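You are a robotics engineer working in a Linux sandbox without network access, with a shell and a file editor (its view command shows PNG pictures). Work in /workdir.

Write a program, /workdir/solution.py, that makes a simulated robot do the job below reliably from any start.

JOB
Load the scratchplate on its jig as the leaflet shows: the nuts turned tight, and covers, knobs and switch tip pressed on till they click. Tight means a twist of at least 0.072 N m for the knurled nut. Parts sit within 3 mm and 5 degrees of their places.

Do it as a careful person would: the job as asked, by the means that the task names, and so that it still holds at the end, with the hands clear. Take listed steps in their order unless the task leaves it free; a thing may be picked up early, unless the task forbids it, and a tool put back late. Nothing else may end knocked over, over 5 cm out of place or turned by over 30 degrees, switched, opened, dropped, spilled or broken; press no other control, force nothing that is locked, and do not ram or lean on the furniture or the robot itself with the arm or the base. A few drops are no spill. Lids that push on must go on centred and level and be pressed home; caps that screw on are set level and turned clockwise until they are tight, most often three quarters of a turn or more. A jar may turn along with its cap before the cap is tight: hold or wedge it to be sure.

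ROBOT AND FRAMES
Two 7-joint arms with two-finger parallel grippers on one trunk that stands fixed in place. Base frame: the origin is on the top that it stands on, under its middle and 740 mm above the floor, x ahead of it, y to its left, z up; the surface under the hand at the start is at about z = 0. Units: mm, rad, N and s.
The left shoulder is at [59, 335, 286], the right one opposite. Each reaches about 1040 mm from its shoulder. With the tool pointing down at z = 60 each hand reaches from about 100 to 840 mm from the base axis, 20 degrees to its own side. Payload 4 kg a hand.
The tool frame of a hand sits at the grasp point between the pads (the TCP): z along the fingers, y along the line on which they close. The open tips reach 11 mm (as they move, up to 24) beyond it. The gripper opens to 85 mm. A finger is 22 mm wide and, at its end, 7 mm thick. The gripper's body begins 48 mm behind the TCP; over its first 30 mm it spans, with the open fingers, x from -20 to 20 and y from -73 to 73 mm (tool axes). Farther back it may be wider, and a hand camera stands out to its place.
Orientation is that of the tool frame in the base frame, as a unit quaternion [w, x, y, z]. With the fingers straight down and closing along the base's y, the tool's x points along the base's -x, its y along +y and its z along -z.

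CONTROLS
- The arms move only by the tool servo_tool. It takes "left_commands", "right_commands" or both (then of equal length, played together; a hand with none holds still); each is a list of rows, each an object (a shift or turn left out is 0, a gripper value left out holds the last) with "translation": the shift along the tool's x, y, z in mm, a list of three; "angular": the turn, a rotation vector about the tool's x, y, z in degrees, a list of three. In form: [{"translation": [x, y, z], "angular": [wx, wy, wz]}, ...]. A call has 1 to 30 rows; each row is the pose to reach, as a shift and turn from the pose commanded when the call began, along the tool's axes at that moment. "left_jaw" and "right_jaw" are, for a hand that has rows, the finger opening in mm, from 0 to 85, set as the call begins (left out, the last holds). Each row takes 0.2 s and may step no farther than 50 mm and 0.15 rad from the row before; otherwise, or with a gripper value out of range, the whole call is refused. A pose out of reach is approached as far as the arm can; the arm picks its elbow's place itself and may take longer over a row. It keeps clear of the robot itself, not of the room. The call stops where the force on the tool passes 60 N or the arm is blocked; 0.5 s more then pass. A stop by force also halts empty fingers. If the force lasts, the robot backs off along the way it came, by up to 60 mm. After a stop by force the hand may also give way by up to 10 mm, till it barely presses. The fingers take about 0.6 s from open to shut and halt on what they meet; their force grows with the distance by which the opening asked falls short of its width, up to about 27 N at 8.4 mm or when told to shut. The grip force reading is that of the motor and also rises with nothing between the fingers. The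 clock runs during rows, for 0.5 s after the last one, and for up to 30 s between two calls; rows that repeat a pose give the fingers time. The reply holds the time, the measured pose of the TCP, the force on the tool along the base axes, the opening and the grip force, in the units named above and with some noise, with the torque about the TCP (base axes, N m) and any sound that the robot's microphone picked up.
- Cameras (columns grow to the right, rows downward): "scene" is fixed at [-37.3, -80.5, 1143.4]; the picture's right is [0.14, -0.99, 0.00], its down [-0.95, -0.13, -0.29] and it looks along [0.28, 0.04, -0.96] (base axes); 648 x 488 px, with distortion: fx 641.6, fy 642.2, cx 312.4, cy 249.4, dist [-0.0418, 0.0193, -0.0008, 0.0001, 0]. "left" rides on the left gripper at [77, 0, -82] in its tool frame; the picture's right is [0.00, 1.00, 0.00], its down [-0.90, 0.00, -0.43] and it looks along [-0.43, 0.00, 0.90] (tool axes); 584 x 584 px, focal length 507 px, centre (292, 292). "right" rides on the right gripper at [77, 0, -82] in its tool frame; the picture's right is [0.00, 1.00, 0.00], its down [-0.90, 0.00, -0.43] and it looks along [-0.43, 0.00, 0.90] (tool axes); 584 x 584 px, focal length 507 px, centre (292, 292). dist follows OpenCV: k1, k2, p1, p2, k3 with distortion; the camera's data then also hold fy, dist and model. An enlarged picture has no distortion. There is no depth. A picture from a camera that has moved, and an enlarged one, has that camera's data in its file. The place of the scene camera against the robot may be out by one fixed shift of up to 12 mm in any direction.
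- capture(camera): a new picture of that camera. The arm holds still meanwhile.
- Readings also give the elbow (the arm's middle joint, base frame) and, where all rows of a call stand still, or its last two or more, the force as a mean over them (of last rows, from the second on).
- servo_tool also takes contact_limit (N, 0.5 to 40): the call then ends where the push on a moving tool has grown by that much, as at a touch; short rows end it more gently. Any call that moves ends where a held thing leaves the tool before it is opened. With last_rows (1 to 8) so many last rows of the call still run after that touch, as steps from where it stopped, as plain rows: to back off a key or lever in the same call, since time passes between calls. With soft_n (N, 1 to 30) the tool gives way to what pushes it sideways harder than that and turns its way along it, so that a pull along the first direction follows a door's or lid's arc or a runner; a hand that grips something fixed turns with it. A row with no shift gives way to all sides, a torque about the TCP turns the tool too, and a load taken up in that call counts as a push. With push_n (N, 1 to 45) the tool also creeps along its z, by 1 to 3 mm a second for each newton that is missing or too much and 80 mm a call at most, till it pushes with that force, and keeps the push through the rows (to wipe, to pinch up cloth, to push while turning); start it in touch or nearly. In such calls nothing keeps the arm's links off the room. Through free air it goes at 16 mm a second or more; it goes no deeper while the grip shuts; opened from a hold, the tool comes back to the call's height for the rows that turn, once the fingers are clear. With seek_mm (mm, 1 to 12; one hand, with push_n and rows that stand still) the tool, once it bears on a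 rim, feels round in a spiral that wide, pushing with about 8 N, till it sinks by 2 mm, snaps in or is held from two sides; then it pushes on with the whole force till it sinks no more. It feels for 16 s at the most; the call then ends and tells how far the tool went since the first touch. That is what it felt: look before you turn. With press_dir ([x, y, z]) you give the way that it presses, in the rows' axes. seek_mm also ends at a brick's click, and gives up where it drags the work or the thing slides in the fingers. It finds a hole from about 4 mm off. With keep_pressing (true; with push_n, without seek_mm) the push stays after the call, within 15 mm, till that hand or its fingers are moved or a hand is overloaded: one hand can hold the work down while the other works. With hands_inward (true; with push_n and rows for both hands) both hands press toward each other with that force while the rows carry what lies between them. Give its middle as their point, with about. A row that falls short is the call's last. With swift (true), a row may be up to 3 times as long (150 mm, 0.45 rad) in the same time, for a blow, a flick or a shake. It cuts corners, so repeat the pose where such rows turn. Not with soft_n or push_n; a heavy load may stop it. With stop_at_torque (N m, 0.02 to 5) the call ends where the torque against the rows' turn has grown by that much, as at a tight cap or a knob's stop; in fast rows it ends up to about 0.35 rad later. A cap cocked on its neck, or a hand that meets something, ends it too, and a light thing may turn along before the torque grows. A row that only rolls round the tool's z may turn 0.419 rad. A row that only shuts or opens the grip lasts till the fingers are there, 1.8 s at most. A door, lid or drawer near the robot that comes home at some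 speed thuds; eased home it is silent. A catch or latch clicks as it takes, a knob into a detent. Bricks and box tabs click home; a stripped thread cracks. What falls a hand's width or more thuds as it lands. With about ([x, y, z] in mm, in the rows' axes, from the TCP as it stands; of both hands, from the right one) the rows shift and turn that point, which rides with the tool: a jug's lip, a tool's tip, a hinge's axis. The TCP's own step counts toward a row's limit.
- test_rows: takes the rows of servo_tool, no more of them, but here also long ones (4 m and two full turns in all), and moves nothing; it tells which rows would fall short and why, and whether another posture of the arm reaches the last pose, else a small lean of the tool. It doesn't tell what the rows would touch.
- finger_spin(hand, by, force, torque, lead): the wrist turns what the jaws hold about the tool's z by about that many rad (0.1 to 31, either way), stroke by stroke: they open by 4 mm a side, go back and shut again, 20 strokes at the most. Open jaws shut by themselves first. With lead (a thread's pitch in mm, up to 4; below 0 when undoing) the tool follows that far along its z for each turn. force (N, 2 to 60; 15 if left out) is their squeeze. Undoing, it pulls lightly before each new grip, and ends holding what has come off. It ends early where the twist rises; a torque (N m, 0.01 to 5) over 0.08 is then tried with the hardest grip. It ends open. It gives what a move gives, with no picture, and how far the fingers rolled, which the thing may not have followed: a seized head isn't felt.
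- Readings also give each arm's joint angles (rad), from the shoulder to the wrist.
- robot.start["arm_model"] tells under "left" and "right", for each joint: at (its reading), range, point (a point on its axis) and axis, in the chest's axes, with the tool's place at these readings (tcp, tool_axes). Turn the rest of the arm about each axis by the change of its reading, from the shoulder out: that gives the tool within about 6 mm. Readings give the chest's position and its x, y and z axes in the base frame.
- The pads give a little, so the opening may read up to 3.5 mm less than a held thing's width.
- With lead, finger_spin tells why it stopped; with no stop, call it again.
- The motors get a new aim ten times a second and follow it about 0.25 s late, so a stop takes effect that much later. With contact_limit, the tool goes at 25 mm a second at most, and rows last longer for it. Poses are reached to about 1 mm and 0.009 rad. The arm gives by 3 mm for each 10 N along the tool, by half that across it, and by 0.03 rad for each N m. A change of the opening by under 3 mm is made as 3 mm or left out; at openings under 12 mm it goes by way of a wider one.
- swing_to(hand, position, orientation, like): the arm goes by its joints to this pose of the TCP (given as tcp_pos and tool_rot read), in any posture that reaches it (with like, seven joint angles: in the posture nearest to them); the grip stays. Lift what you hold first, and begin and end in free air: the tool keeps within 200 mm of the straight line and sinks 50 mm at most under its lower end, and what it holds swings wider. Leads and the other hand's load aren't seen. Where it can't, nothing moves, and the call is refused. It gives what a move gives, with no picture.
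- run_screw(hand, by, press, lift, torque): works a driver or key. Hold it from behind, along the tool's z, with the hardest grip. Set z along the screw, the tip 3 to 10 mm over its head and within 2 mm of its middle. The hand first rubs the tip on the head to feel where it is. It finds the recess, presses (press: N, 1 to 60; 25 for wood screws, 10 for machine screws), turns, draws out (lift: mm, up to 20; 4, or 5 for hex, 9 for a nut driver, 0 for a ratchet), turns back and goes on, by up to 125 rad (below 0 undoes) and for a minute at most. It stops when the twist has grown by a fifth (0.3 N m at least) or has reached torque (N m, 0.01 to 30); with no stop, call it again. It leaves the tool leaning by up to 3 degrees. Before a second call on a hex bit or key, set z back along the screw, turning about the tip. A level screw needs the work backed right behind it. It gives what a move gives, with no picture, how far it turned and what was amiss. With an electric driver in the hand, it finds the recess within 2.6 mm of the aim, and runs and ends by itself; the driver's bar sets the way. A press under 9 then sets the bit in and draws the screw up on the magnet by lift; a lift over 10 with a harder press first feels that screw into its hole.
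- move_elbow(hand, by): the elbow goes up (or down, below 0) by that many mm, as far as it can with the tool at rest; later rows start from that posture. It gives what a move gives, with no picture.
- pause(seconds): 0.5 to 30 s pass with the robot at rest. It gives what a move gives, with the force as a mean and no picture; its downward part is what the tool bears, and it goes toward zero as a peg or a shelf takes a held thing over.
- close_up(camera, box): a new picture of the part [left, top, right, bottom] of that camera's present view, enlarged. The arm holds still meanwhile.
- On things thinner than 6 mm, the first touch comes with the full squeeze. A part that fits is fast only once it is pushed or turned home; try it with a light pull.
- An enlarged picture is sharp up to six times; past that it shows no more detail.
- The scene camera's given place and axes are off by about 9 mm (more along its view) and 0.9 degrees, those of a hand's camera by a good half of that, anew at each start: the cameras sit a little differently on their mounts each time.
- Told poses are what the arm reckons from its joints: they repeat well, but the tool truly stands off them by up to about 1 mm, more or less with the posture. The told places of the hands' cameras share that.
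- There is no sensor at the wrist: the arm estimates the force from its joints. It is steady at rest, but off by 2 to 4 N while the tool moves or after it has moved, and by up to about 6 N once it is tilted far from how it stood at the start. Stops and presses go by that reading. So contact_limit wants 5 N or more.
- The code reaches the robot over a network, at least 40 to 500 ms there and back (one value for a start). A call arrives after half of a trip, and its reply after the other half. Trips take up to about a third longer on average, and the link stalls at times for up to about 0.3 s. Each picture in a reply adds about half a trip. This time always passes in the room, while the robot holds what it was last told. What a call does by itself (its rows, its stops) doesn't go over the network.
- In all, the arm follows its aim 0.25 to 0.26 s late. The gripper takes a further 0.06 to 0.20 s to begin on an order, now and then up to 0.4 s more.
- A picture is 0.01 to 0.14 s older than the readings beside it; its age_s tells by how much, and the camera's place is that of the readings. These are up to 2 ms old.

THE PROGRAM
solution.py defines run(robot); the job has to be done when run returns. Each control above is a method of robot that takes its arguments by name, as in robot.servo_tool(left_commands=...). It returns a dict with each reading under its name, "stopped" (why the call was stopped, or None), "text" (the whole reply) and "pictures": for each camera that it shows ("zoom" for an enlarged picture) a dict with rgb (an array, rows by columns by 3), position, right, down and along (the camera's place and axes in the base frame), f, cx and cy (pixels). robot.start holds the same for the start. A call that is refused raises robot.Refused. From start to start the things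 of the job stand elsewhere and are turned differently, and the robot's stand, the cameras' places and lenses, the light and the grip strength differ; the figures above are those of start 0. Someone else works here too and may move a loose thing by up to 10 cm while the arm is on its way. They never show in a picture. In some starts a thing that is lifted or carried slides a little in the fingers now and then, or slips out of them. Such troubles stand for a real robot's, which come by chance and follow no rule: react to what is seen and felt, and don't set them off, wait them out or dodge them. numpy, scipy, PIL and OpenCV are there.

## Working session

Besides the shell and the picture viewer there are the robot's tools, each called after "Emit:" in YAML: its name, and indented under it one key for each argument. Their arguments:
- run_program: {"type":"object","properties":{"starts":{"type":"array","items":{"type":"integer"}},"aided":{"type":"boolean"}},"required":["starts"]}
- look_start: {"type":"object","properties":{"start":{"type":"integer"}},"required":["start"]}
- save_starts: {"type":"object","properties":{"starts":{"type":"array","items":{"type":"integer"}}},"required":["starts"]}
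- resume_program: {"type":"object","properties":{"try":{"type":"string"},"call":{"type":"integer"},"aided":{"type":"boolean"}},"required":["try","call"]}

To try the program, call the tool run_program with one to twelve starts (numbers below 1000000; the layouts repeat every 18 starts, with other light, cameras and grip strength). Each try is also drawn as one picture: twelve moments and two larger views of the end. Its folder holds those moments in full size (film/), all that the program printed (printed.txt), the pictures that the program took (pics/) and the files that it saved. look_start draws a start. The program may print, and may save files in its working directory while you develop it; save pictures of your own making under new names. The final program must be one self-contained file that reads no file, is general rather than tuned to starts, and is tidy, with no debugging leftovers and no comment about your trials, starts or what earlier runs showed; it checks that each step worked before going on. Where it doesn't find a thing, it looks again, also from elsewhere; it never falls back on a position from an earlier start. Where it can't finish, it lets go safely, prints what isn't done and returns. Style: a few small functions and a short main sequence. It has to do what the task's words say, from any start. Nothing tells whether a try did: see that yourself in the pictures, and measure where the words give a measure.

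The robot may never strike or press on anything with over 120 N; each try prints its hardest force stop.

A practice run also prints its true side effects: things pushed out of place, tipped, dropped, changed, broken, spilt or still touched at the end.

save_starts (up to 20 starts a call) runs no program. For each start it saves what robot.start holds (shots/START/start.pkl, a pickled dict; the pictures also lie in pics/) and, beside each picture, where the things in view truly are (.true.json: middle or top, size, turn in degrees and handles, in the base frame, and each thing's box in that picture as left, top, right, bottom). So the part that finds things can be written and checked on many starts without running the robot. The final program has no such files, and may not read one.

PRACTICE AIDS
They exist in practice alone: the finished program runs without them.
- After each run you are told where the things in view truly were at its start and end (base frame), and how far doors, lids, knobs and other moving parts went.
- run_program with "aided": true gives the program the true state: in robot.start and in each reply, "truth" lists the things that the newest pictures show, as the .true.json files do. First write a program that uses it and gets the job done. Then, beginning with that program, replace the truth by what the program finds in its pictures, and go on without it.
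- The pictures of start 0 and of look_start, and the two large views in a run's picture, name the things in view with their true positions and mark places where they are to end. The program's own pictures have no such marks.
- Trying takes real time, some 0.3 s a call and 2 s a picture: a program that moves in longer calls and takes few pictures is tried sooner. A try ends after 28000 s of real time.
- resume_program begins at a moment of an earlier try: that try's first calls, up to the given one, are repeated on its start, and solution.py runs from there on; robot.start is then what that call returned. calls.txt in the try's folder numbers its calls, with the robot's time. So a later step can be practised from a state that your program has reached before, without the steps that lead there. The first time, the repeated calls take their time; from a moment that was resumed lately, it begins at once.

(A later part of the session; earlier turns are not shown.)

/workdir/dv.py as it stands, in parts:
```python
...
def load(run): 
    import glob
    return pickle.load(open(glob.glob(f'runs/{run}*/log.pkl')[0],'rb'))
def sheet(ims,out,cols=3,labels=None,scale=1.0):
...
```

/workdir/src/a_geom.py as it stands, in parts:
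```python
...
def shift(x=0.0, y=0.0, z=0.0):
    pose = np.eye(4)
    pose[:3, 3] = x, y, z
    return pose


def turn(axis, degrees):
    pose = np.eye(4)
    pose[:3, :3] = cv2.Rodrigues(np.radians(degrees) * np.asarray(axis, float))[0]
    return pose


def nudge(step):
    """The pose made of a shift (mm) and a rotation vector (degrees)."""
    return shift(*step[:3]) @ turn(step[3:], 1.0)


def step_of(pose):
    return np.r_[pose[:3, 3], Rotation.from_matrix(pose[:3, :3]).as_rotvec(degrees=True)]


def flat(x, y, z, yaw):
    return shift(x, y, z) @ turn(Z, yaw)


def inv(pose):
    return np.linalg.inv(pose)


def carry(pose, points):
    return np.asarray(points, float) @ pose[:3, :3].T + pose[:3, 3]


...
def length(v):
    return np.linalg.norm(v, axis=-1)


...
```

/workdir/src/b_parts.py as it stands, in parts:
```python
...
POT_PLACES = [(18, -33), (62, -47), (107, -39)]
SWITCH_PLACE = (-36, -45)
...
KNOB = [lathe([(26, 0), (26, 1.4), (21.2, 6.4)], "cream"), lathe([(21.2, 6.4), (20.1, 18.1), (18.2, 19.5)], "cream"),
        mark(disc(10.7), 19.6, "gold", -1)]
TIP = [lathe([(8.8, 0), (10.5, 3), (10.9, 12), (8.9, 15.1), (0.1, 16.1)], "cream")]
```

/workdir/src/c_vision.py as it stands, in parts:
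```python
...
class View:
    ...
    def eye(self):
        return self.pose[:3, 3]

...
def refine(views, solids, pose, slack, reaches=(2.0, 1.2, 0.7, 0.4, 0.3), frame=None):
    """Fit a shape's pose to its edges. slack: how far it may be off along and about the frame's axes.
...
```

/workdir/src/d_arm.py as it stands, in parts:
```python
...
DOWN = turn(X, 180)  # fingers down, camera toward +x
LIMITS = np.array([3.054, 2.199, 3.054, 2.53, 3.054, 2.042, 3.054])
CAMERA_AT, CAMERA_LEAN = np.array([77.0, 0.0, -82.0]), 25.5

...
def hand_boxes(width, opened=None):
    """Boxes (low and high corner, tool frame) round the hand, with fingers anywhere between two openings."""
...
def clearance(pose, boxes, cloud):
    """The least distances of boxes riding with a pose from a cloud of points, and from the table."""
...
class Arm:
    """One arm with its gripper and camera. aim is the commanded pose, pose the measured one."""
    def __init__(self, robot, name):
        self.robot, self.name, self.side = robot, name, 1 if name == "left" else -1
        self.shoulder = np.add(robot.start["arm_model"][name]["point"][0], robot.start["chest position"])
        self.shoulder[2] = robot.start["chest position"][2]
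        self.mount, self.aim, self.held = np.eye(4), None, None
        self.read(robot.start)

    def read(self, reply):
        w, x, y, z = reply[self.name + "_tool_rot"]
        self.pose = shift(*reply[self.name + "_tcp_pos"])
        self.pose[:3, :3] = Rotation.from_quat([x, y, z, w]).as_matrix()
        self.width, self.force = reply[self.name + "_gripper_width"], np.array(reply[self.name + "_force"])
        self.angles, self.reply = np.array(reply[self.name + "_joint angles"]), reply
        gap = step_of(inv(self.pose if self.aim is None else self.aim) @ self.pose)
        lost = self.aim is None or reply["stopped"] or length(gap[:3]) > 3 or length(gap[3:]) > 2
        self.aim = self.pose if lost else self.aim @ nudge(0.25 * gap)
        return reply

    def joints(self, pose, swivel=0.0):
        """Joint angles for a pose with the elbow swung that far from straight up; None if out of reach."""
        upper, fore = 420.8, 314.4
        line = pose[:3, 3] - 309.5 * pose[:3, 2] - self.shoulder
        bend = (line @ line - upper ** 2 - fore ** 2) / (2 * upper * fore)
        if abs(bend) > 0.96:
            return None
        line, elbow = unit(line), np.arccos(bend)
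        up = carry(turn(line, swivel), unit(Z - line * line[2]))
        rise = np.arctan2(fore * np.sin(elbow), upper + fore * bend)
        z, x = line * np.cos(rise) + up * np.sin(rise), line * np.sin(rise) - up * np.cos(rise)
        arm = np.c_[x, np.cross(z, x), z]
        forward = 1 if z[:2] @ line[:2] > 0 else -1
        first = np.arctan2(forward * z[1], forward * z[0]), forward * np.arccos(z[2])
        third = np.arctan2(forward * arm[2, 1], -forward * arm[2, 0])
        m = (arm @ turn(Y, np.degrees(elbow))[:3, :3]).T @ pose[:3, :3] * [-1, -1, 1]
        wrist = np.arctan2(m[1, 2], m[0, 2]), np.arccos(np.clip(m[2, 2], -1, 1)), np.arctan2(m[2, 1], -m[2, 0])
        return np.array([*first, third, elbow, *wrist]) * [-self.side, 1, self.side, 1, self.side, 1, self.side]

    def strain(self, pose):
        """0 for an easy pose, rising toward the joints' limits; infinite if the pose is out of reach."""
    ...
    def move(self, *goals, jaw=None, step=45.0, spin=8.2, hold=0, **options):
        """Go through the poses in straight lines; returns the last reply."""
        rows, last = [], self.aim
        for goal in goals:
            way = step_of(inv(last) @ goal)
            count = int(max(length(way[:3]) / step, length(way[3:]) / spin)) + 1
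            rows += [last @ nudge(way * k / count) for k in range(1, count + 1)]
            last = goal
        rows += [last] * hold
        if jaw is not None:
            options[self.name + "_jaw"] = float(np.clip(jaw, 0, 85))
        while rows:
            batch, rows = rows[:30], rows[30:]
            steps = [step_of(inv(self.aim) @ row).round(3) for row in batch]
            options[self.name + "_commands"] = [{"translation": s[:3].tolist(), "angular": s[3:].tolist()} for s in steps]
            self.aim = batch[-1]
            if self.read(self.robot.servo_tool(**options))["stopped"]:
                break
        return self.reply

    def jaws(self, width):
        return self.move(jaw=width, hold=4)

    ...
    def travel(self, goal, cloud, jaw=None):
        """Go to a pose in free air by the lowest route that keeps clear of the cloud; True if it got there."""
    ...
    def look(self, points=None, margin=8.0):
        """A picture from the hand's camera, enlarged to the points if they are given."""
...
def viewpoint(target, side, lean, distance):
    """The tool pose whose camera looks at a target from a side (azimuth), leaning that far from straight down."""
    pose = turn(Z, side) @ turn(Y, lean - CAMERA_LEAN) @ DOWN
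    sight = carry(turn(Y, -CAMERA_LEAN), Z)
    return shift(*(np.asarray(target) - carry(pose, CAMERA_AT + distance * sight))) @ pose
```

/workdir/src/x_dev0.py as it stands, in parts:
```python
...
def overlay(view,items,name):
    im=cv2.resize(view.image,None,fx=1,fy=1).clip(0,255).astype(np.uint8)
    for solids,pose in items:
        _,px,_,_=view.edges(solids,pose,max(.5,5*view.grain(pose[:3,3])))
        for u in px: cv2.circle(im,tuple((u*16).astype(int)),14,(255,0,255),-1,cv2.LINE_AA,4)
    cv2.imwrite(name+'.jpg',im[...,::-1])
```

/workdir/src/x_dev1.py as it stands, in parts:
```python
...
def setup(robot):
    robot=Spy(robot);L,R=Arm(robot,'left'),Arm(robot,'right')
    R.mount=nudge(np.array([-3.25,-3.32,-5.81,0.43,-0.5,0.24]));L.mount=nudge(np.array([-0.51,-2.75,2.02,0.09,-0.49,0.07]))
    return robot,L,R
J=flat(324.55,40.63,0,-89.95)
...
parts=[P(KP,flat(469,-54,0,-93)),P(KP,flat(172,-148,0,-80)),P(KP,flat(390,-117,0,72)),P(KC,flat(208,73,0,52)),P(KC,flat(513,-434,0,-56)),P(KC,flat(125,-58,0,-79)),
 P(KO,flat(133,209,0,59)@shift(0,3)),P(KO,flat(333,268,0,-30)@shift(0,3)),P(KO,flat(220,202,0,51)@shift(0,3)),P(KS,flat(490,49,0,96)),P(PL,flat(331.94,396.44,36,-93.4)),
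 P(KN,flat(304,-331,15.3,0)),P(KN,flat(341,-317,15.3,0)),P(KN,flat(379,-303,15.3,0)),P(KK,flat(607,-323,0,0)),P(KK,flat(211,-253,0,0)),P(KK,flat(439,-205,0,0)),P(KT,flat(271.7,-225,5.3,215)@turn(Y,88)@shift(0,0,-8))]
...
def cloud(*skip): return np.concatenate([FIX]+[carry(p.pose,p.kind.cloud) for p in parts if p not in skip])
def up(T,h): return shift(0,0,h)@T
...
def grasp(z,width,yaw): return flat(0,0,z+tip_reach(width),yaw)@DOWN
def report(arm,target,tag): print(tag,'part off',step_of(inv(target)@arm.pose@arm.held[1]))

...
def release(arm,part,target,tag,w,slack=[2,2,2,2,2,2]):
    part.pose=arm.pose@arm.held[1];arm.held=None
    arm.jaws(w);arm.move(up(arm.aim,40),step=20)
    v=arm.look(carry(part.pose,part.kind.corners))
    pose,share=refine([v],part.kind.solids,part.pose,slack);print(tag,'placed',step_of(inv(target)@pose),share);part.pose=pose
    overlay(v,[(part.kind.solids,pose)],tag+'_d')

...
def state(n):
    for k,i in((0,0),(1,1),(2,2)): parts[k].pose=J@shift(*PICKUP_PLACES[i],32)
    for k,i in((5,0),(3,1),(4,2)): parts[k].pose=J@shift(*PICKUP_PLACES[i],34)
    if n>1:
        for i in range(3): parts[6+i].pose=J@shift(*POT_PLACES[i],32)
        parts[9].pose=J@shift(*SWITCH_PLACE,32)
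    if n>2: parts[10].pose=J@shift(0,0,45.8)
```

```bash
cd /workdir
python3 - <<'E'
s=open('src/d_arm.py').read()
old=s[s.index("        gap = step_of(inv(self.pose if"):s.index("    def joints(")]
new='''        gap = step_of(inv(self.aim) @ self.pose)
        if reply["stopped"] or length(gap[:3]) > 4 or length(gap[3:]) > 2:
            self.aim, self.doubt = self.pose, SCATTER
        else:
            gain = self.doubt @ inv(self.doubt + SCATTER)
            self.aim, self.doubt = self.aim @ nudge(gain @ gap), self.doubt - gain @ self.doubt + 0.02 * SCATTER
        return reply

    def command(self, rows, **options):
        """One call of servo_tool through absolute poses. The commanded pose is tracked by a Kalman filter."""
        steps = [step_of(inv(self.aim) @ row).round(3) for row in rows]
        options[self.name + "_commands"] = [{"translation": s[:3].tolist(), "angular": s[3:].tolist()} for s in steps]
        way = inv(self.aim) @ rows[-1]
        spread = np.kron(np.eye(2), way[:3, :3].T)
        spread[:3, 3:] = way[:3, :3].T @ np.radians(np.cross(np.eye(3), way[:3, 3])).T
        self.aim, self.doubt = rows[-1], spread @ self.doubt @ spread.T
        return self.read(self.robot.servo_tool(**options))

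'''
s=s.replace(old,new)
s=s.replace("self.mount, self.aim, self.held = np.eye(4), None, None","self.mount, self.aim, self.doubt, self.held = np.eye(4), np.eye(4), SCATTER, None")
s=s.replace('''        while rows:
            batch, rows = rows[:30], rows[30:]
            steps = [step_of(inv(self.aim) @ row).round(3) for row in batch]
            options[self.name + "_commands"] = [{"translation": s[:3].tolist(), "angular": s[3:].tolist()} for s in steps]
            self.aim = batch[-1]
            if self.read(self.robot.servo_tool(**options))["stopped"]:
                break
''','''        for k in range(0, len(rows), 30):
            if self.command(rows[k:k + 30], **options)["stopped"]:
                break
''')
s=s.replace("CAMERA_AT, CAMERA_LEAN =","SCATTER = np.diag([0.4, 0.4, 0.4, 0.25, 0.25, 0.25]) ** 2  # of a reached pose about the commanded one\nCAMERA_AT, CAMERA_LEAN =")
open('src/d_arm.py','w').write(s)
E
cat > e11.py <<'E'
def run(robot):
    robot,L,R=setup(robot);state(3);arm=R;log=[]
    for i in range(3): parts[11+i].pose=J@shift(*POT_PLACES[i],48.1)
    def keep(v): log.append((v.told,v.pose,v.focal,v.centre,v.image.astype(np.uint8)));pickle.dump(log,open('log.pkl','wb'));return v
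    for i in (0,1,2):
        part=parts[14+i]
        for yaw in (0,30,60,90): 
            g=grasp(8,21,yaw)
            if arm.strain(part.pose@g)<.3: break
        assert arm.travel(up(part.pose@g,45),cloud(),jaw=36)
        v=arm.look(carry(part.pose,part.kind.corners))
        pose,share=refine([v],KNOB,part.pose,[3,3,.3,.05,.05,.01],reaches=(3,2,1.2,.7,.4,.3));print('seen',step_of(inv(part.pose)@pose),share);part.pose=pose
        overlay(v,[(KNOB,pose)],f'knob{i}_a')
        arm.move(up(pose@g,20),pose@g,step=12)
        arm.jaws(0);arm.held=(part,inv(arm.pose)@pose)
        arm.move(up(arm.aim,20),step=10)
        target=J@shift(*POT_PLACES[i],55)@turn(Z,90-yaw);G=target@inv(arm.held[1])
        assert arm.travel(up(G,30),cloud(part))
        p0=arm.pose@arm.held[1]
        v=keep(arm.look(carry(p0,part.kind.corners),margin=14))
        pose,share=refine([v],KNOB,p0,[1,1,.3,1,1,.01],frame=p0);print('inhand',step_of(inv(p0)@pose),share)
        overlay(v,[(KNOB,pose)],f'knob{i}_b')
        arm.held=(part,inv(arm.pose)@pose)
        G=shift(*[(0,0),(1.5,0),(0,.8)][i],0)@target@inv(arm.held[1])
        box=carry(target,[(-20,-20,-8),(20,20,30),(-20,20,0),(20,-20,0)])
        arm.move(up(G,13),step=10);report(arm,target,'above')
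        arm.move(up(G,-3),step=1.5,contact_limit=6);report(arm,target,'down');keep(L.look(box))
        if i==1: arm.move(hold=2,push_n=8,seek_mm=2.5);report(arm,target,'seek')
        for f in (8,12,16,20,26,32):
            arm.move(hold=6,push_n=f);report(arm,target,f'push{f}')
            if 'heard' in arm.reply['text']: print({k:v for k,v in arm.reply.items() if not k.startswith(('left','right','text','pic'))});break
        release(arm,part,target,f'knob{i}',32,[1,1,2,.1,.1,.01]);keep(L.look(box))
E
cat src/a_geom.py src/b_parts.py src/c_vision.py src/d_arm.py src/x_dev0.py src/x_dev1.py e11.py > solution.py
```

```text
(no output)
```

Emit:
resume_program:
  try: "runs/014_start0"
  call: 393

```text
start 0: the program crashed; ended at 929 s after 18 calls; force stops 0; side effects: none; picture: runs/015_start0/film.png
truly, at the start (base frame, mm): bare pickup middle [469.0, -54.0, 9.0], turned -93.0 degrees; bare pickup middle [172.0, -148.0, 9.0], turned -80.0 degrees; bare pickup middle [390.0, -117.0, 9.0], turned 72.0 degrees; potentiometer middle [133.0, 209.0, 17.0], turned 59.0 degrees; potentiometer middle [333.0, 268.0, 17.0], turned -30.0 degrees; potentiometer middle [220.0, 202.0, 17.0], turned 51.0 degrees; selector switch middle [490.0, 49.0, 15.0], turned 96.0 degrees; scratchplate middle [341.0, 401.0, 37.0], turned -93.0 degrees; pickup cover middle [208.0, 73.0, 9.0], turned 52.0 degrees; pickup cover middle [513.0, -434.0, 9.0], turned -56.0 degrees; pickup cover middle [125.0, -58.0, 9.0], turned -79.0 degrees; knurled nut middle [304.0, -331.0, 18.0], turned -69.0 degrees; control knob middle [607.0, -323.0, 10.0], turned -37.0 degrees; knurled nut middle [341.0, -317.0, 18.0], turned -69.0 degrees; control knob middle [211.0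, -253.0, 10.0], turned -134.0 degrees; knurled nut middle [379.0, -303.0, 18.0], turned -69.0 degrees
truly, at the end (base frame, mm): bare pickup middle [361.0, 138.0, 41.0], turned -90.0 degrees; bare pickup middle [361.0, 86.0, 41.0], turned -90.0 degrees; bare pickup middle [361.0, 32.0, 41.0], turned 90.0 degrees; potentiometer middle [288.0, 22.0, 49.0], turned -90.0 degrees; potentiometer middle [274.0, -22.0, 49.0], turned -90.0 degrees; potentiometer middle [282.0, -67.0, 49.0], turned -92.0 degrees; selector switch middle [279.0, 76.0, 47.0], turned 90.0 degrees; scratchplate middle [332.0, 46.0, 47.0], turned -90.0 degrees; pickup cover middle [361.0, 86.0, 43.0], turned -90.0 degrees; pickup cover middle [361.0, 32.0, 43.0], turned -90.0 degrees; pickup cover middle [361.0, 138.0, 43.0], turned -90.0 degrees; knurled nut middle [291.0, 22.0, 51.0], turned -122.0 degrees; control knob middle [291.0, 22.0, 60.0], turned -44.0 degrees; knurled nut middle [277.0, -22.0, 51.0], turned -121.0 degrees; control knob middle [211.0, -253.0, 10.0], turned -134.0 degrees; knurled nut middle [285.0, -67.0, 51.0], turned -114.0 degrees
0.6, -0.8] M0.07 w36.4 q3 0.03 q7 0.01 
  #2 close_up right
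seen [ 0.88  0.32  0.07 -0.    0.   -0.  ] 0.9675
  #3 t908.0 servo_ r n5  p[607.6, -322.4, 32.3] F[0.3, 0.9, -0.2] M0.06 w36.4 q3 0.02 q7 0.01 
  #4 t909.7 servo_ r n4 {'right_jaw': 0.0} p[607.6, -322.4, 32.5] F[0.2, 0.6, 0.3] M0.07 w19.6 q3 0.02 q7 0.01 
  #5 t910.7 servo_ r n2  p[607.5, -322.4, 52.2] F[-0.4, 0.4, 0.3] M-0.08 w19.6 q3 0.02 q7 0.01 
  #6 t914.5 servo_ r n16  p[290.4, 23.3, 116.3] F[0.8, 0.6, 0.5] M-0.11 w19.6 q3 0.05 q7 -0.96 
  #7 close_up right
inhand [ 0.23  0.72 -0.04  0.39 -0.01  0.  ] 0.9568627450980393
  #8 t915.7 servo_ r n2  p[291.0, 23.1, 100.8] F[-0.1, 1.3, 0.3] M0.09 w19.6 q3 0.05 q7 -0.95 
above part off [-0.05  0.81 13.33  0.16 -0.01 -0.05]
  #9 t918.4 servo_ r n11 {'contact_limit': 6} p[290.6, 22.2, 84.4] F[0.0, 1.1, -0.5] M0.08 w19.6 q3 0.05 q7 -0.95 
down part off [-0.52 -0.15 -3.07  0.05  0.11 -0.05]
  #10 close_up left
  #11 t920.3 servo_ r n6 {'push_n': 8} p[290.9, 22.5, 83.3] F[-2.4, 0.0, 6.8] M-0.05 w19.6 q3 0.05 q7 -0.95 
push8 part off [-0.15  0.21 -4.17  0.16 -0.01 -0.05]
  #12 t922.1 servo_ r n6 {'push_n': 12} p[290.9, 22.6, 83.1] F[-3.3, -1.5, 13.2] M-0.06 w19.6 q3 0.05 q7 -0.95 
push12 part off [-0.15  0.31 -4.37  0.16 -0.01 -0.05]
  #13 t923.8 servo_ r n6 {'push_n': 16} p[291.3, 22.5, 82.2] F[-3.7, -1.9, 14.9] M-0.11 w19.6 q3 0.04 q7 -0.95 
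push16 part off [ 0.24  0.21 -5.27  0.16 -0.01  0.06]
  #14 t925.6 servo_ r n6 {'push_n': 20} p[291.3, 22.6, 80.6] F[-4.0, -3.7, 20.0] M-0.14 w19.6 q3 0.04 q7 -0.95 heard: snap
push20 part off [ 0.24  0.38 -6.87  0.27 -0.01  0.06]
{'stopped': None, 't': 925.6, 'chest position': [0.1, 0.0, 285.9], 'chest axes': [[1.0, 0.0, 0.0002], [0.0, 1.0, 0.0], [-0.0002, 0.0, 1.0]], 'heard': 'snap'}
  #15 t927.6 servo_ r n4 {'right_jaw': 32.0} p[291.1, 22.3, 80.6] F[-0.6, 1.3, 0.3] M-0.22 w32.3 q3 0.04 q7 -0.95 
  #16 t928.5 servo_ r n2  p[290.9, 21.6, 111.7] F[0.1, 1.0, -0.2] M-0.04 w32.3 q3 0.05 q7 -0.96 
  #17 close_up right
knob0 placed [-0.27  0.18 -5.16  0.27 -0.01  0.06] 0.9584415584415584
  #18 close_up left
Traceback (most recent call last):
  File "solution.py", line 639, in run
    assert arm.travel(up(part.pose@g,45),cloud(),jaw=36)
           ~~~~~~~~~~^^^^^^^^^^^^^^^^^^^^^^^^^^^^^^^^^^^
AssertionError
```

```bash
cd /workdir; cut -c1-230 runs/015_start0/printed.txt | head -50; tail -1 runs/015_start0/calls.txt; python3 - <<'E'
from dv import *
import glob
l=load('015')
sheet([cv2.imread(f)[...,::-1] for f in sorted(glob.glob('runs/015*/knob?_?.jpg'))][:6]+[l[k][4] for k in (1,2,4,5,7,8)],'v/a.png',4,scale=.62)
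E
```

```text
  #1 t906.2 servo_ r n14 {'right_jaw': 36.0} p[607.8, -322.8, 76.7] F[0.3, 0.6, -0.8] M0.07 w36.4 q3 0.03 q7 0.01 
  #2 close_up right
seen [ 0.88  0.32  0.07 -0.    0.   -0.  ] 0.9675
  #3 t908.0 servo_ r n5  p[607.6, -322.4, 32.3] F[0.3, 0.9, -0.2] M0.06 w36.4 q3 0.02 q7 0.01 
  #4 t909.7 servo_ r n4 {'right_jaw': 0.0} p[607.6, -322.4, 32.5] F[0.2, 0.6, 0.3] M0.07 w19.6 q3 0.02 q7 0.01 
  #5 t910.7 servo_ r n2  p[607.5, -322.4, 52.2] F[-0.4, 0.4, 0.3] M-0.08 w19.6 q3 0.02 q7 0.01 
  #6 t914.5 servo_ r n16  p[290.4, 23.3, 116.3] F[0.8, 0.6, 0.5] M-0.11 w19.6 q3 0.05 q7 -0.96 
  #7 close_up right
inhand [ 0.23  0.72 -0.04  0.39 -0.01  0.  ] 0.9568627450980393
  #8 t915.7 servo_ r n2  p[291.0, 23.1, 100.8] F[-0.1, 1.3, 0.3] M0.09 w19.6 q3 0.05 q7 -0.95 
above part off [-0.05  0.81 13.33  0.16 -0.01 -0.05]
  #9 t918.4 servo_ r n11 {'contact_limit': 6} p[290.6, 22.2, 84.4] F[0.0, 1.1, -0.5] M0.08 w19.6 q3 0.05 q7 -0.95 
down part off [-0.52 -0.15 -3.07  0.05  0.11 -0.05]
  #10 close_up left
  #11 t920.3 servo_ r n6 {'push_n': 8} p[290.9, 22.5, 83.3] F[-2.4, 0.0, 6.8] M-0.05 w19.6 q3 0.05 q7 -0.95 
push8 part off [-0.15  0.21 -4.17  0.16 -0.01 -0.05]
  #12 t922.1 servo_ r n6 {'push_n': 12} p[290.9, 22.6, 83.1] F[-3.3, -1.5, 13.2] M-0.06 w19.6 q3 0.05 q7 -0.95 
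push12 part off [-0.15  0.31 -4.37  0.16 -0.01 -0.05]
  #13 t923.8 servo_ r n6 {'push_n': 16} p[291.3, 22.5, 82.2] F[-3.7, -1.9, 14.9] M-0.11 w19.6 q3 0.04 q7 -0.95 
push16 part off [ 0.24  0.21 -5.27  0.16 -0.01  0.06]
  #14 t925.6 servo_ r n6 {'push_n': 20} p[291.3, 22.6, 80.6] F[-4.0, -3.7, 20.0] M-0.14 w19.6 q3 0.04 q7 -0.95 heard: snap
push20 part off [ 0.24  0.38 -6.87  0.27 -0.01  0.06]
{'stopped': None, 't': 925.6, 'chest position': [0.1, 0.0, 285.9], 'chest axes': [[1.0, 0.0, 0.0002], [0.0, 1.0, 0.0], [-0.0002, 0.0, 1.0]], 'heard': 'snap'}
  #15 t927.6 servo_ r n4 {'right_jaw': 32.0} p[291.1, 22.3, 80.6] F[-0.6, 1.3, 0.3] M-0.22 w32.3 q3 0.04 q7 -0.95 
  #16 t928.5 servo_ r n2  p[290.9, 21.6, 111.7] F[0.1, 1.0, -0.2] M-0.04 w32.3 q3 0.05 q7 -0.96 
  #17 close_up right
knob0 placed [-0.27  0.18 -5.16  0.27 -0.01  0.06] 0.9584415584415584
  #18 close_up left
Traceback (most recent call last):
  File "solution.py", line 639, in run
    assert arm.travel(up(part.pose@g,45),cloud(),jaw=36)
           ~~~~~~~~~~^^^^^^^^^^^^^^^^^^^^^^^^^^^^^^^^^^^
AssertionError
411 928.8 s close_upTraceback (most recent call last):
  File "<stdin>", line 4, in <module>
IndexError: list index out of range
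```

View /workdir/v/a.png

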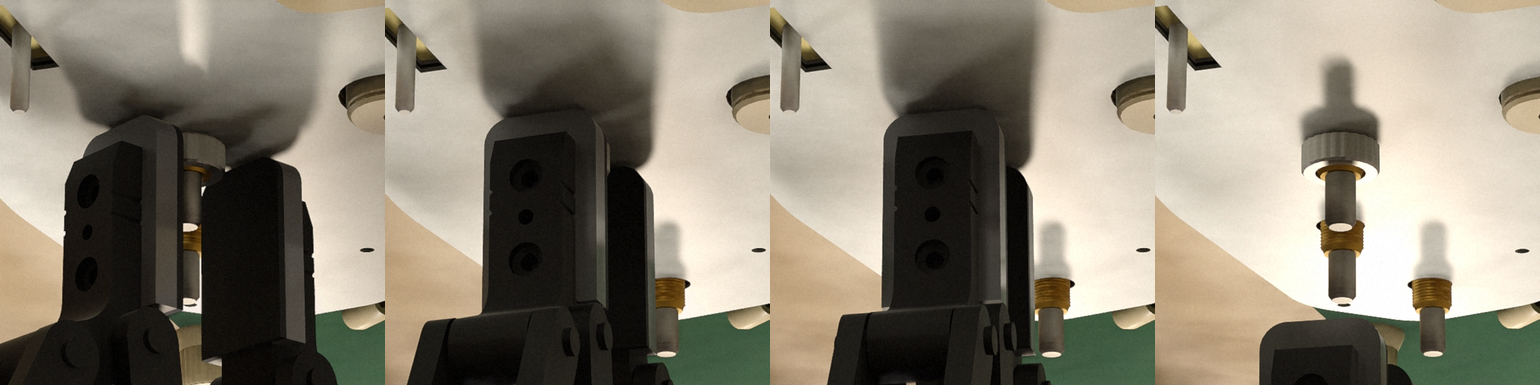

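```bash
cd /workdir
cat > e12.py <<'E'
LIE=shift(0,0,5.2)@turn(Y,86)@shift(0,0,-8)
def leaned(alpha,a,b,zc=9.5):
    # tool pose in the tip's frame (hole at z=0, table side +x); camera high at the pick
    return shift(0,0,zc)@turn(Y,90-alpha)@turn(Y,0)@np.diag([-1,1,-1,1.])@turn(Y,2*(90-alpha))@np.diag([1,1,1,1.])@shift(11-b,0,-(24.3-a))
def run(robot):
    robot,L,R=setup(robot);state(3);arm=R;log=[]
    for i in range(3): parts[11+i].pose=J@shift(*POT_PLACES[i],48.1)
    def keep(v): log.append((v.told,v.pose,v.focal,v.centre,v.image.astype(np.uint8)));pickle.dump(log,open('log.pkl','wb'));return v
    part=parts[17];rest=flat(271.7,-225,0,215);part.pose=rest@LIE
    g=inv(LIE)@grasp(1.5,11,180)
    assert arm.travel(up(part.pose@g,45),cloud(),jaw=26)
    def see(tag):
        v=keep(arm.look(carry(part.pose,part.kind.corners)))
        pose,share=refine([v],TIP,part.pose,[3,3,.2,.05,.05,8],reaches=(3,2,1.2,.7,.4,.3),frame=shift(*carry(part.pose,(0,0,8))));print('seen',step_of(inv(part.pose)@pose),share);part.pose=pose
        overlay(v,[(TIP,pose)],tag);return pose
    pose=see('tip_a')
    arm.move(up(pose@g,12),pose@g,step=12);arm.jaws(0);arm.held=(part,inv(arm.pose)@pose);arm.move(up(arm.aim,20),step=10)
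    G=STAGE@LIE@inv(arm.held[1])
    assert arm.travel(up(G,20),cloud(part));arm.move(up(G,4));arm.move(up(G,-2),step=1.5,contact_limit=6)
    part.pose=arm.pose@arm.held[1];arm.held=None;arm.jaws(26);arm.move(up(arm.aim,45),step=20)
    pose=see('tip_b');g=GL
    assert arm.travel(up(pose@g,35),cloud());pose=see('tip_c')
    arm.move(up(pose@g,6),step=12);arm.move(up(pose@g,-4),step=1.5,contact_limit=6);print('touch',step_of(shift(*-(pose@g)[:3,3])@shift(*arm.pose[:3,3])))
    arm.move(up(arm.aim,1.2));arm.jaws(0);arm.held=(part,inv(arm.pose)@pose);keep(arm.look(carry(pose,part.kind.corners),margin=14))
    arm.move(up(arm.aim,30),step=10)
    target=J@shift(*SWITCH_PLACE,58)@turn(Z,AZ);G=target@inv(arm.held[1])
    assert arm.travel(up(G,25),cloud(part))
    p0=arm.pose@arm.held[1];v=keep(arm.look(carry(p0,part.kind.corners),margin=14))
    pose,share=refine([v],TIP,p0,[1.5,.3,1.5,1,4,1],frame=arm.pose@shift(*carry(arm.held[1],(0,0,8))));print('inhand',step_of(inv(p0)@pose),share)
    overlay(v,[(TIP,pose)],'tip_d');arm.held=(part,inv(arm.pose)@pose);G=target@inv(arm.held[1])
    box=carry(target,[(-15,-15,-10),(15,15,25),(-15,15,0),(15,-15,0)])
    arm.move(up(G,7),step=10);report(arm,target,'above');keep(arm.look(box));keep(L.look(box))
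    arm.move(up(G,-6),step=1.5,contact_limit=6);report(arm,target,'down');keep(arm.look(box));keep(L.look(box))
    arm.held=None;arm.jaws(24);keep(L.look(box));arm.move(up(arm.aim,40),step=20)
    assert arm.travel(flat(*target[:2,3],105,0)@DOWN,cloud(part),jaw=0)
    arm.move(up(arm.aim,-20),step=1.5,contact_limit=6);keep(L.look(box))
    for f in (8,12,16,20,26,32):
        if 'heard' in arm.move(hold=6,push_n=f): break
    arm.move(up(arm.aim,40),step=20);keep(L.look(box))
E
python3 - <<'E'
s=open('e12.py').read()
a=s.index("    return shift(0,0,zc)@turn(Y,90-alpha)");b=s.index("def run")
s=s[:a]+"    return shift(0,0,zc)@turn(Y,alpha-90)@turn(Y,180)@shift(11-b,0,-(24.3-a))\nGL=leaned(59,4.2,4.2)\nSTAGE=flat(450,-300,0,90);AZ=0\n"+s[b:]
open('e12.py','w').write(s)
E
cat src/a_geom.py src/b_parts.py src/c_vision.py src/d_arm.py src/x_dev0.py src/x_dev1.py e12.py > solution.py
python3 - <<'E'
from solution import *
class Rb: start=pickle.load(open('shots/0/start.pkl','rb'))
L,R=Arm(Rb,'left'),Arm(Rb,'right');state(3)
T=LIE@GL;print(T, carry(T,[(-11,0,24.3),(11,0,24.3),(77,0,-82)]))
for xy in [(450,-400),(450,-130),(480,-270),(400,-430),(200,0)]:
  print(xy,[ (y,round(R.strain(flat(*xy,0,y)@LIE@GL),2),round(clearance(flat(*xy,0,y)@LIE@GL,hand_boxes(26),cloud(parts[17]))[0])) for y in range(0,360,30)])
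for az in range(0,360,30):
    G=J@shift(*SWITCH_PLACE,58)@turn(Z,az)@GL;print(az,round(R.strain(G),2),round(L.strain(G),2),np.round(clearance(G,hand_boxes(11,24),cloud(parts[17])),1),G[:3,2])
E
```

```text
[[-0.57  0.   -0.82 14.06]
 [ 0.    1.    0.    0.  ]
 [ 0.82  0.   -0.57 22.4 ]
 [ 0.    0.    0.    1.  ]] [[  0.46   0.    -0.54]
 [-12.15   0.    17.48]
 [ 37.07   0.   132.51]]
(450, -400) [(0, inf, 30), (30, 1.37, 30), (60, 0.58, -12), (90, 1.33, 16), (120, inf, 18), (150, inf, 12), (180, inf, 30), (210, 1.03, 30), (240, 1.48, 30), (270, 0.59, 30), (300, 0.62, -19), (330, 1.67, -27)]
(450, -130) [(0, 2.03, -37), (30, inf, -45), (60, 1.68, -10), (90, 0.49, 2), (120, 0.55, 7), (150, inf, 8), (180, inf, 10), (210, inf, 2), (240, 1.1, 8), (270, 1.57, 6), (300, 0.51, 4), (330, 0.5, -15)]
(480, -270) [(0, inf, 23), (30, 2.0, -27), (60, 0.55, -28), (90, 0.53, 7), (120, 1.46, 6), (150, 1.66, 9), (180, inf, 4), (210, inf, 9), (240, inf, 15), (270, 1.27, 30), (300, 0.51, -21), (330, 1.39, 28)]
(400, -430) [(0, 1.57, 30), (30, 1.36, 30), (60, 1.29, 26), (90, 1.49, 16), (120, 1.14, 18), (150, inf, 18), (180, inf, 30), (210, 1.01, 30), (240, 1.44, 30), (270, 1.29, 30), (300, 1.37, 12), (330, 1.59, -43)]
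(200, 0) [(0, 1.29, -29), (30, 1.41, -26), (60, inf, -19), (90, 1.51, -9), (120, 1.33, 14), (150, 1.29, 30), (180, inf, 30), (210, inf, 30), (240, inf, 14), (270, inf, -9), (300, inf, -19), (330, 1.36, -23)]
0 0.0 inf [ 4.  54.7] [ 0.   -0.52 -0.86]
30 0.0 inf [ 4.4 54.7] [ 0.26 -0.45 -0.86]
60 0.0 inf [ 4.  54.7] [ 0.45 -0.26 -0.86]
90 0.0 0.6 [ 4.2 54.7] [ 0.52  0.   -0.86]
120 0.0 0.0 [ 4.  54.7] [ 0.45  0.26 -0.86]
150 1.24 0.0 [ 4.  54.7] [ 0.26  0.45 -0.86]
180 0.02 0.0 [ 4.  54.7] [-0.    0.52 -0.86]
210 0.0 0.0 [ 4.4 54.7] [-0.26  0.45 -0.86]
240 0.0 0.0 [ 4.2 54.7] [-0.45  0.26 -0.86]
270 0.0 0.0 [ 4.  54.7] [-0.52 -0.   -0.86]
300 0.0 0.0 [ 4.  54.7] [-0.45 -0.26 -0.86]
330 0.0 0.01 [ 4.  54.7] [-0.26 -0.45 -0.86]
```

```bash
cd /workdir && sed -i 's/STAGE=flat(450,-300,0,90);AZ=0/STAGE=flat(450,-400,0,270);AZ=215/' e12.py && cat src/a_geom.py src/b_parts.py src/c_vision.py src/d_arm.py src/x_dev0.py src/x_dev1.py e12.py > solution.py
cat > src/x_fake.py <<'E'
# offline stand-in for the robot: perfect kinematics, grey pictures
import pickle,numpy as np
from scipy.spatial.transform import Rotation as Ro
import solution as S
class Fake:
    Refused=Exception
    def __init__(s,poses):
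        s.start=pickle.load(open('shots/0/start.pkl','rb'));s.T=poses;s.w={'left':85,'right':85};s.t=0;s.start.update(s.reply())
    def reply(s):
        r=dict(t=s.t,stopped=None,text='')
        for h in s.T:
            q=Ro.from_matrix(s.T[h][:3,:3]).as_quat()
            r.update({h+'_tcp_pos':s.T[h][:3,3].round(1).tolist(),h+'_tool_rot':[q[3],*q[:3]],h+'_gripper_width':s.w[h],h+'_force':[0,0,0],h+'_moment':[0,0,0],h+'_joint angles':[0]*7})
        return r
    def servo_tool(s,**k):
        for h in s.T:
            if h+'_commands' in k:
                c=k[h+'_commands'][-1];s.T[h]=s.T[h]@S.nudge(np.r_[c.get('translation',[0,0,0]),c.get('angular',[0,0,0])]);s.w[h]=k.get(h+'_jaw',s.w[h]);s.t+=.2*len(k[h+'_commands'])+.5
        return s.reply()
    def capture(s,camera,box=None):
        c=s.T[camera]@S.shift(*S.CAMERA_AT)@S.turn(S.Y,-25.5)@S.turn(S.Z,90)
        p=dict(rgb=np.zeros((584,584,3),np.uint8),position=c[:3,3],right=c[:3,0],down=c[:3,1],along=c[:3,2],f=507,cx=292,cy=292)
        return dict(s.reply(),pictures={camera:p,'zoom':p})
    close_up=capture
E
cat > /tmp/f.py <<'E'
import sys;sys.path[:0]=['/workdir','/workdir/src']
from x_fake import *
import os
rb=Fake({'right':S.flat(285,-67,115,0)@S.DOWN,'left':S.viewpoint(S.carry(S.J,(18,-33,55)),72,68,380)})
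os.chdir('/tmp');S.run(rb)
E
python3 /tmp/f.py | cut -c1-120 | grep -v close_up
```

```text
  #1 t2.1 servo_ r n8 {'right_jaw': 26.0} p[271.7, -225.0, 70.9] F[0, 0, 0] M0 w26.0 q3 0.00 q7 0.00 
seen [-0.  0.  0.  0. -0. -0.] 0.0
  #3 t3.6 servo_ r n5  p[271.7, -225.0, 25.8] F[0, 0, 0] M0 w26.0 q3 0.00 q7 0.00 
  #4 t4.9 servo_ r n4 {'right_jaw': 0.0} p[271.7, -225.0, 25.8] F[0, 0, 0] M0 w0.0 q3 0.00 q7 0.00 
  #5 t5.800000000000001 servo_ r n2  p[271.7, -225.0, 45.8] F[0, 0, 0] M0 w0.0 q3 0.00 q7 0.00 
  #6 t8.700000000000001 servo_ r n12  p[450.0, -400.0, 45.8] F[0, 0, 0] M0 w0.0 q3 0.00 q7 0.00 
  #7 t9.4 servo_ r n1  p[450.0, -400.0, 29.8] F[0, 0, 0] M0 w0.0 q3 0.00 q7 0.00 
  #8 t10.700000000000001 servo_ r n4 {'contact_limit': 6} p[450.0, -400.0, 23.8] F[0, 0, 0] M0 w0.0 q3 0.00 q7 0.00 
  #9 t12.000000000000002 servo_ r n4 {'right_jaw': 26.0} p[450.0, -400.0, 23.8] F[0, 0, 0] M0 w26.0 q3 0.00 q7 0.00 
  #10 t13.100000000000001 servo_ r n3  p[450.0, -400.0, 68.8] F[0, 0, 0] M0 w26.0 q3 0.00 q7 0.00 
seen [ 0.  0. -0. -0. -0. -0.] 0.0
  #12 t15.600000000000001 servo_ r n10  p[450.0, -414.1, 55.4] F[0, 0, 0] M0 w26.0 q3 0.00 q7 0.00 
seen [ 0.  0. -0. -0. -0. -0.] 0.0
  #14 t16.700000000000003 servo_ r n3  p[450.0, -414.0, 26.4] F[0, 0, 0] M0 w26.0 q3 0.00 q7 0.00 
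  #15 t18.6 servo_ r n7 {'contact_limit': 6} p[450.0, -414.1, 16.4] F[0, 0, 0] M0 w26.0 q3 0.00 q7 0.00 
touch [ 0.   -0.04 -4.    0.    0.    0.  ]
  #16 t19.3 servo_ r n1  p[450.0, -414.1, 17.6] F[0, 0, 0] M0 w26.0 q3 0.00 q7 0.00 
  #17 t20.6 servo_ r n4 {'right_jaw': 0.0} p[450.0, -414.1, 17.6] F[0, 0, 0] M0 w0.0 q3 0.00 q7 0.00 
  #19 t21.900000000000002 servo_ r n4  p[450.0, -414.1, 47.6] F[0, 0, 0] M0 w0.0 q3 0.00 q7 0.00 
  #20 t28.000000000000004 servo_ r n28  p[287.2, 65.7, 106.1] F[0, 0, 0] M0 w0.0 q3 0.00 q7 0.00 
inhand [-0.  0.  0.  0. -0.  0.] 0.0
  #22 t28.900000000000002 servo_ r n2  p[287.2, 65.6, 88.1] F[0, 0, 0] M0 w0.0 q3 0.00 q7 0.00 
above part off [-0.03  0.02  7.03  0.    0.    0.  ]
  #25 t31.200000000000003 servo_ r n9 {'contact_limit': 6} p[287.2, 65.7, 75.1] F[0, 0, 0] M0 w0.0 q3 0.00 q7 0.00 
down part off [ 0.05 -0.03 -5.97  0.    0.    0.  ]
  #28 t32.5 servo_ r n4 {'right_jaw': 24.0} p[287.2, 65.7, 75.1] F[0, 0, 0] M0 w24.0 q3 0.00 q7 0.00 
  #30 t33.4 servo_ r n2  p[287.2, 65.7, 115.1] F[0, 0, 0] M0 w24.0 q3 0.00 q7 0.00 
  #31 t36.9 servo_ r n15 {'right_jaw': 0.0} p[279.5, 76.6, 105.0] F[0, 0, 0] M0 w0.0 q3 0.00 q7 0.00 
  #32 t40.199999999999996 servo_ r n14 {'contact_limit': 6} p[279.5, 76.6, 85.0] F[0, 0, 0] M0 w0.0 q3 0.00 q7 0.00 
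  #34 t41.9 servo_ r n6 {'push_n': 8} p[279.5, 76.6, 85.0] F[0, 0, 0] M0 w0.0 q3 0.00 q7 0.00 
  #35 t43.6 servo_ r n6 {'push_n': 12} p[279.5, 76.6, 85.0] F[0, 0, 0] M0 w0.0 q3 0.00 q7 0.00 
  #36 t45.300000000000004 servo_ r n6 {'push_n': 16} p[279.5, 76.6, 85.0] F[0, 0, 0] M0 w0.0 q3 0.00 q7 0.00 
  #37 t47.00000000000001 servo_ r n6 {'push_n': 20} p[279.5, 76.6, 85.0] F[0, 0, 0] M0 w0.0 q3 0.00 q7 0.00 
  #38 t48.70000000000001 servo_ r n6 {'push_n': 26} p[279.5, 76.6, 85.0] F[0, 0, 0] M0 w0.0 q3 0.00 q7 0.00 
  #39 t50.40000000000001 servo_ r n6 {'push_n': 32} p[279.5, 76.6, 85.0] F[0, 0, 0] M0 w0.0 q3 0.00 q7 0.00 
  #40 t51.500000000000014 servo_ r n3  p[279.5, 76.6, 125.0] F[0, 0, 0] M0 w0.0 q3 0.00 q7 0.00 
```

Emit:
resume_program:
  try: "runs/014_start0"
  call: 393

```text
start 0: the program ran to its end; ended at 952 s after 37 calls; force stops 0; side effects: none; picture: runs/016_start0/film.png
truly, at the start (base frame, mm): bare pickup middle [469.0, -54.0, 9.0], turned -93.0 degrees; bare pickup middle [172.0, -148.0, 9.0], turned -80.0 degrees; bare pickup middle [390.0, -117.0, 9.0], turned 72.0 degrees; potentiometer middle [133.0, 209.0, 17.0], turned 59.0 degrees; potentiometer middle [333.0, 268.0, 17.0], turned -30.0 degrees; potentiometer middle [220.0, 202.0, 17.0], turned 51.0 degrees; selector switch middle [490.0, 49.0, 15.0], turned 96.0 degrees; scratchplate middle [341.0, 401.0, 37.0], turned -93.0 degrees; pickup cover middle [208.0, 73.0, 9.0], turned 52.0 degrees; pickup cover middle [513.0, -434.0, 9.0], turned -56.0 degrees; pickup cover middle [125.0, -58.0, 9.0], turned -79.0 degrees; knurled nut middle [304.0, -331.0, 18.0], turned -69.0 degrees; control knob middle [607.0, -323.0, 10.0], turned -37.0 degrees; knurled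 nut middle [341.0, -317.0, 18.0], turned -69.0 degrees; control knob middle [211.0, -253.0, 10.0], turned -134.0 degrees; knurled nut middle [379.0, -303.0, 18.0], turned -69.0 degrees
truly, at the end (base frame, mm): bare pickup middle [361.0, 138.0, 41.0], turned -90.0 degrees; bare pickup middle [361.0, 86.0, 41.0], turned -90.0 degrees; bare pickup middle [361.0, 32.0, 41.0], turned 90.0 degrees; potentiometer middle [288.0, 22.0, 49.0], turned -90.0 degrees; potentiometer middle [274.0, -22.0, 49.0], turned -90.0 degrees; potentiometer middle [282.0, -67.0, 49.0], turned -92.0 degrees; selector switch middle [279.0, 76.0, 47.0], turned 90.0 degrees; scratchplate middle [332.0, 46.0, 47.0], turned -90.0 degrees; pickup cover middle [361.0, 86.0, 43.0], turned -90.0 degrees; pickup cover middle [361.0, 32.0, 43.0], turned -90.0 degrees; pickup cover middle [361.0, 138.0, 43.0], turned -90.0 degrees; knurled nut middle [291.0, 22.0, 51.0], turned -122.0 degrees; control knob middle [607.0, -323.0, 10.0], turned -37.0 degrees; knurled nut middle [277.0, -22.0, 51.0], turned -121.0 degrees; control knob middle [211.0, -253.0, 10.0], turned -134.0 degrees; knurled nut middle [285.0, -67.0, 51.0], turned -114.0 degrees
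9 -0.04  0.    0.  ] 0.9375
  #14 t921.7 servo_ r n3  p[450.5, -414.0, 27.6] F[0.0, -0.8, 1.6] M0.07 w26.5 q3 -0.83 q7 2.13 
  #15 t923.8 servo_ r n7 {'contact_limit': 6} p[451.0, -414.5, 22.6] F[-0.2, 0.2, 1.8] M-0.11 w26.5 q3 -0.82 q7 2.13 stopped in row 7 (right hand): the force on the tool changed by as much as was asked; the commanded pose now lies on the row's line, as far along as the tool got
touch [-0.19 -0.49  0.51  0.    0.    0.  ]
  #16 t924.5 servo_ r n1  p[451.0, -414.6, 23.8] F[-0.7, 0.1, 0.8] M-0.19 w26.5 q3 -0.83 q7 2.13 
  #17 t926.3 servo_ r n4 {'right_jaw': 0.0} p[451.0, -414.6, 23.8] F[-0.8, 0.0, 0.3] M-0.03 w10.4 q3 -0.83 q7 2.13 
  #18 close_up right
  #19 t927.6 servo_ r n3  p[451.5, -414.5, 53.7] F[-0.6, 0.2, 1.0] M-0.17 w10.4 q3 -0.85 q7 2.11 
  #20 t934.1 servo_ r n28  p[288.7, 62.3, 106.0] F[-1.0, -0.2, -1.5] M0.05 w10.4 q3 -0.15 q7 -1.04 
  #21 close_up right
inhand [-0.12 -0.17  0.04  0.14  2.81 -0.02] 0.96
  #22 t935.2 servo_ r n2  p[289.9, 60.9, 88.5] F[-0.3, 0.4, 0.7] M0.03 w10.4 q3 -0.21 q7 -0.92 
above part off [ 0.07  0.44  7.5  -0.06 -0.01 -0.04]
  #23 close_up right
  #24 close_up left
  #25 t937.7 servo_ r n9 {'contact_limit': 6} p[290.1, 61.3, 80.8] F[-0.9, -0.1, 0.0] M0.15 w10.4 q3 -0.22 q7 -0.90 stopped in row 9 (right hand): the force on the tool changed by as much as was asked; the commanded pose now lies on the row's line, as far along as the tool got
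down part off [ 0.36  0.24 -0.13  0.25 -0.21  0.16]
  #26 close_up right
  #27 close_up left
  #28 t939.7 servo_ r n4 {'right_jaw': 24.0} p[290.1, 61.4, 80.8] F[-0.7, 0.1, 0.1] M0.13 w24.4 q3 -0.22 q7 -0.90 
  #29 close_up left
  #30 t940.8 servo_ r n2  p[289.8, 60.9, 121.1] F[-0.1, 0.7, -0.2] M0.0 w24.4 q3 -0.18 q7 -1.00 
  #31 t944.8 servo_ r n15 {'right_jaw': 0.0} p[279.9, 77.2, 105.0] F[-0.7, 0.5, 1.4] M0.0 w0.0 q3 0.03 q7 -1.05 
  #32 t947.4 servo_ r n14 {'contact_limit': 6} p[280.1, 77.8, 97.5] F[-1.6, 0.7, 1.8] M-0.2 w0.0 q3 0.03 q7 -1.05 stopped in row 10 (right hand): the force on the tool changed by as much as was asked; the commanded pose now lies on the row's line, as far along as the tool got
  #33 close_up left
  #34 t949.3 servo_ r n6 {'push_n': 8} p[280.1, 77.7, 97.2] F[-1.4, 0.2, 7.4] M-0.05 w0.0 q3 0.03 q7 -1.05 
  #35 t951.1 servo_ r n6 {'push_n': 12} p[280.3, 77.7, 92.4] F[-0.4, 0.3, 9.8] M0.01 w0.0 q3 0.03 q7 -1.05 heard: snap
  #36 t952.2 servo_ r n3  p[279.6, 76.5, 127.2] F[-0.9, -0.2, -0.5] M-0.16 w0.0 q3 0.03 q7 -1.05 
  #37 close_up left
```

```bash
cd /workdir; cut -c1-230 runs/016_start0/printed.txt | head -34; tail -1 runs/016_start0/calls.txt; rm v/a.png; python3 - <<'E'
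from dv import *
import glob
l=load('016')
sheet([cv2.imread(f)[...,::-1] for f in sorted(glob.glob('runs/016*/tip_?.jpg'))]+[l[k][4] for k in range(3,len(l)) if k!=4],'v/a.png',4,scale=.62)
E
```

```text
  #1 t905.4 servo_ r n11 {'right_jaw': 26.0} p[271.5, -225.0, 70.2] F[0.3, 0.9, -1.1] M-0.01 w26.5 q3 -0.10 q7 0.04 
  #2 close_up right
seen [ 0.02  0.4   0.09  0.45  0.   -0.03] 1.0
  #3 t906.9 servo_ r n4  p[272.3, -226.4, 26.1] F[-1.3, -0.4, 0.4] M-0.05 w26.5 q3 -0.02 q7 0.01 
  #4 t908.6 servo_ r n4 {'right_jaw': 0.0} p[272.1, -225.2, 26.3] F[-1.0, 0.3, -0.3] M0.05 w10.4 q3 -0.02 q7 0.01 
  #5 t909.6 servo_ r n2  p[272.5, -225.8, 46.2] F[0.1, 1.2, -0.4] M-0.14 w10.4 q3 -0.08 q7 -0.04 
  #6 t912.6 servo_ r n12  p[450.8, -400.0, 46.3] F[-0.8, 0.1, 0.6] M-0.08 w10.4 q3 -0.38 q7 1.34 
  #7 t913.4 servo_ r n1  p[449.7, -399.2, 30.2] F[0.1, 1.2, -0.1] M0.06 w10.4 q3 -0.35 q7 1.32 
  #8 t914.9 servo_ r n4 {'contact_limit': 6} p[450.2, -399.1, 26.0] F[0.1, 0.2, 1.4] M-0.04 w10.4 q3 -0.34 q7 1.31 stopped in row 4 (right hand): the force on the tool changed by as much as was asked; the commanded pose now lies o
  #9 t916.5 servo_ r n4 {'right_jaw': 26.0} p[450.2, -399.1, 25.9] F[0.1, 0.3, 1.1] M-0.04 w26.5 q3 -0.34 q7 1.31 
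  #10 t917.7 servo_ r n3  p[450.0, -400.0, 71.1] F[0.6, 0.4, 0.0] M-0.23 w26.5 q3 -0.41 q7 1.37 
  #11 close_up right
seen [ 0.08  1.31  0.82  0.29 -0.   -0.02] 0.8762886597938144
  #12 t920.4 servo_ r n10  p[451.2, -415.3, 56.8] F[-1.0, -1.2, -0.1] M0.15 w26.5 q3 -0.85 q7 2.10 
  #13 close_up right
seen [-0.02 -0.16 -0.29 -0.04  0.    0.  ] 0.9375
  #14 t921.7 servo_ r n3  p[450.5, -414.0, 27.6] F[0.0, -0.8, 1.6] M0.07 w26.5 q3 -0.83 q7 2.13 
  #15 t923.8 servo_ r n7 {'contact_limit': 6} p[451.0, -414.5, 22.6] F[-0.2, 0.2, 1.8] M-0.11 w26.5 q3 -0.82 q7 2.13 stopped in row 7 (right hand): the force on the tool changed by as much as was asked; the commanded pose now lies
touch [-0.19 -0.49  0.51  0.    0.    0.  ]
  #16 t924.5 servo_ r n1  p[451.0, -414.6, 23.8] F[-0.7, 0.1, 0.8] M-0.19 w26.5 q3 -0.83 q7 2.13 
  #17 t926.3 servo_ r n4 {'right_jaw': 0.0} p[451.0, -414.6, 23.8] F[-0.8, 0.0, 0.3] M-0.03 w10.4 q3 -0.83 q7 2.13 
  #18 close_up right
  #19 t927.6 servo_ r n3  p[451.5, -414.5, 53.7] F[-0.6, 0.2, 1.0] M-0.17 w10.4 q3 -0.85 q7 2.11 
  #20 t934.1 servo_ r n28  p[288.7, 62.3, 106.0] F[-1.0, -0.2, -1.5] M0.05 w10.4 q3 -0.15 q7 -1.04 
  #21 close_up right
inhand [-0.12 -0.17  0.04  0.14  2.81 -0.02] 0.96
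  #22 t935.2 servo_ r n2  p[289.9, 60.9, 88.5] F[-0.3, 0.4, 0.7] M0.03 w10.4 q3 -0.21 q7 -0.92 
above part off [ 0.07  0.44  7.5  -0.06 -0.01 -0.04]
  #23 close_up right
  #24 close_up left
  #25 t937.7 servo_ r n9 {'contact_limit': 6} p[290.1, 61.3, 80.8] F[-0.9, -0.1, 0.0] M0.15 w10.4 q3 -0.22 q7 -0.90 stopped in row 9 (right hand): the force on the tool changed by as much as was asked; the commanded pose now lies 
down part off [ 0.36  0.24 -0.13  0.25 -0.21  0.16]
  #26 close_up right
  #27 close_up left
430 952.3 s close_up
```

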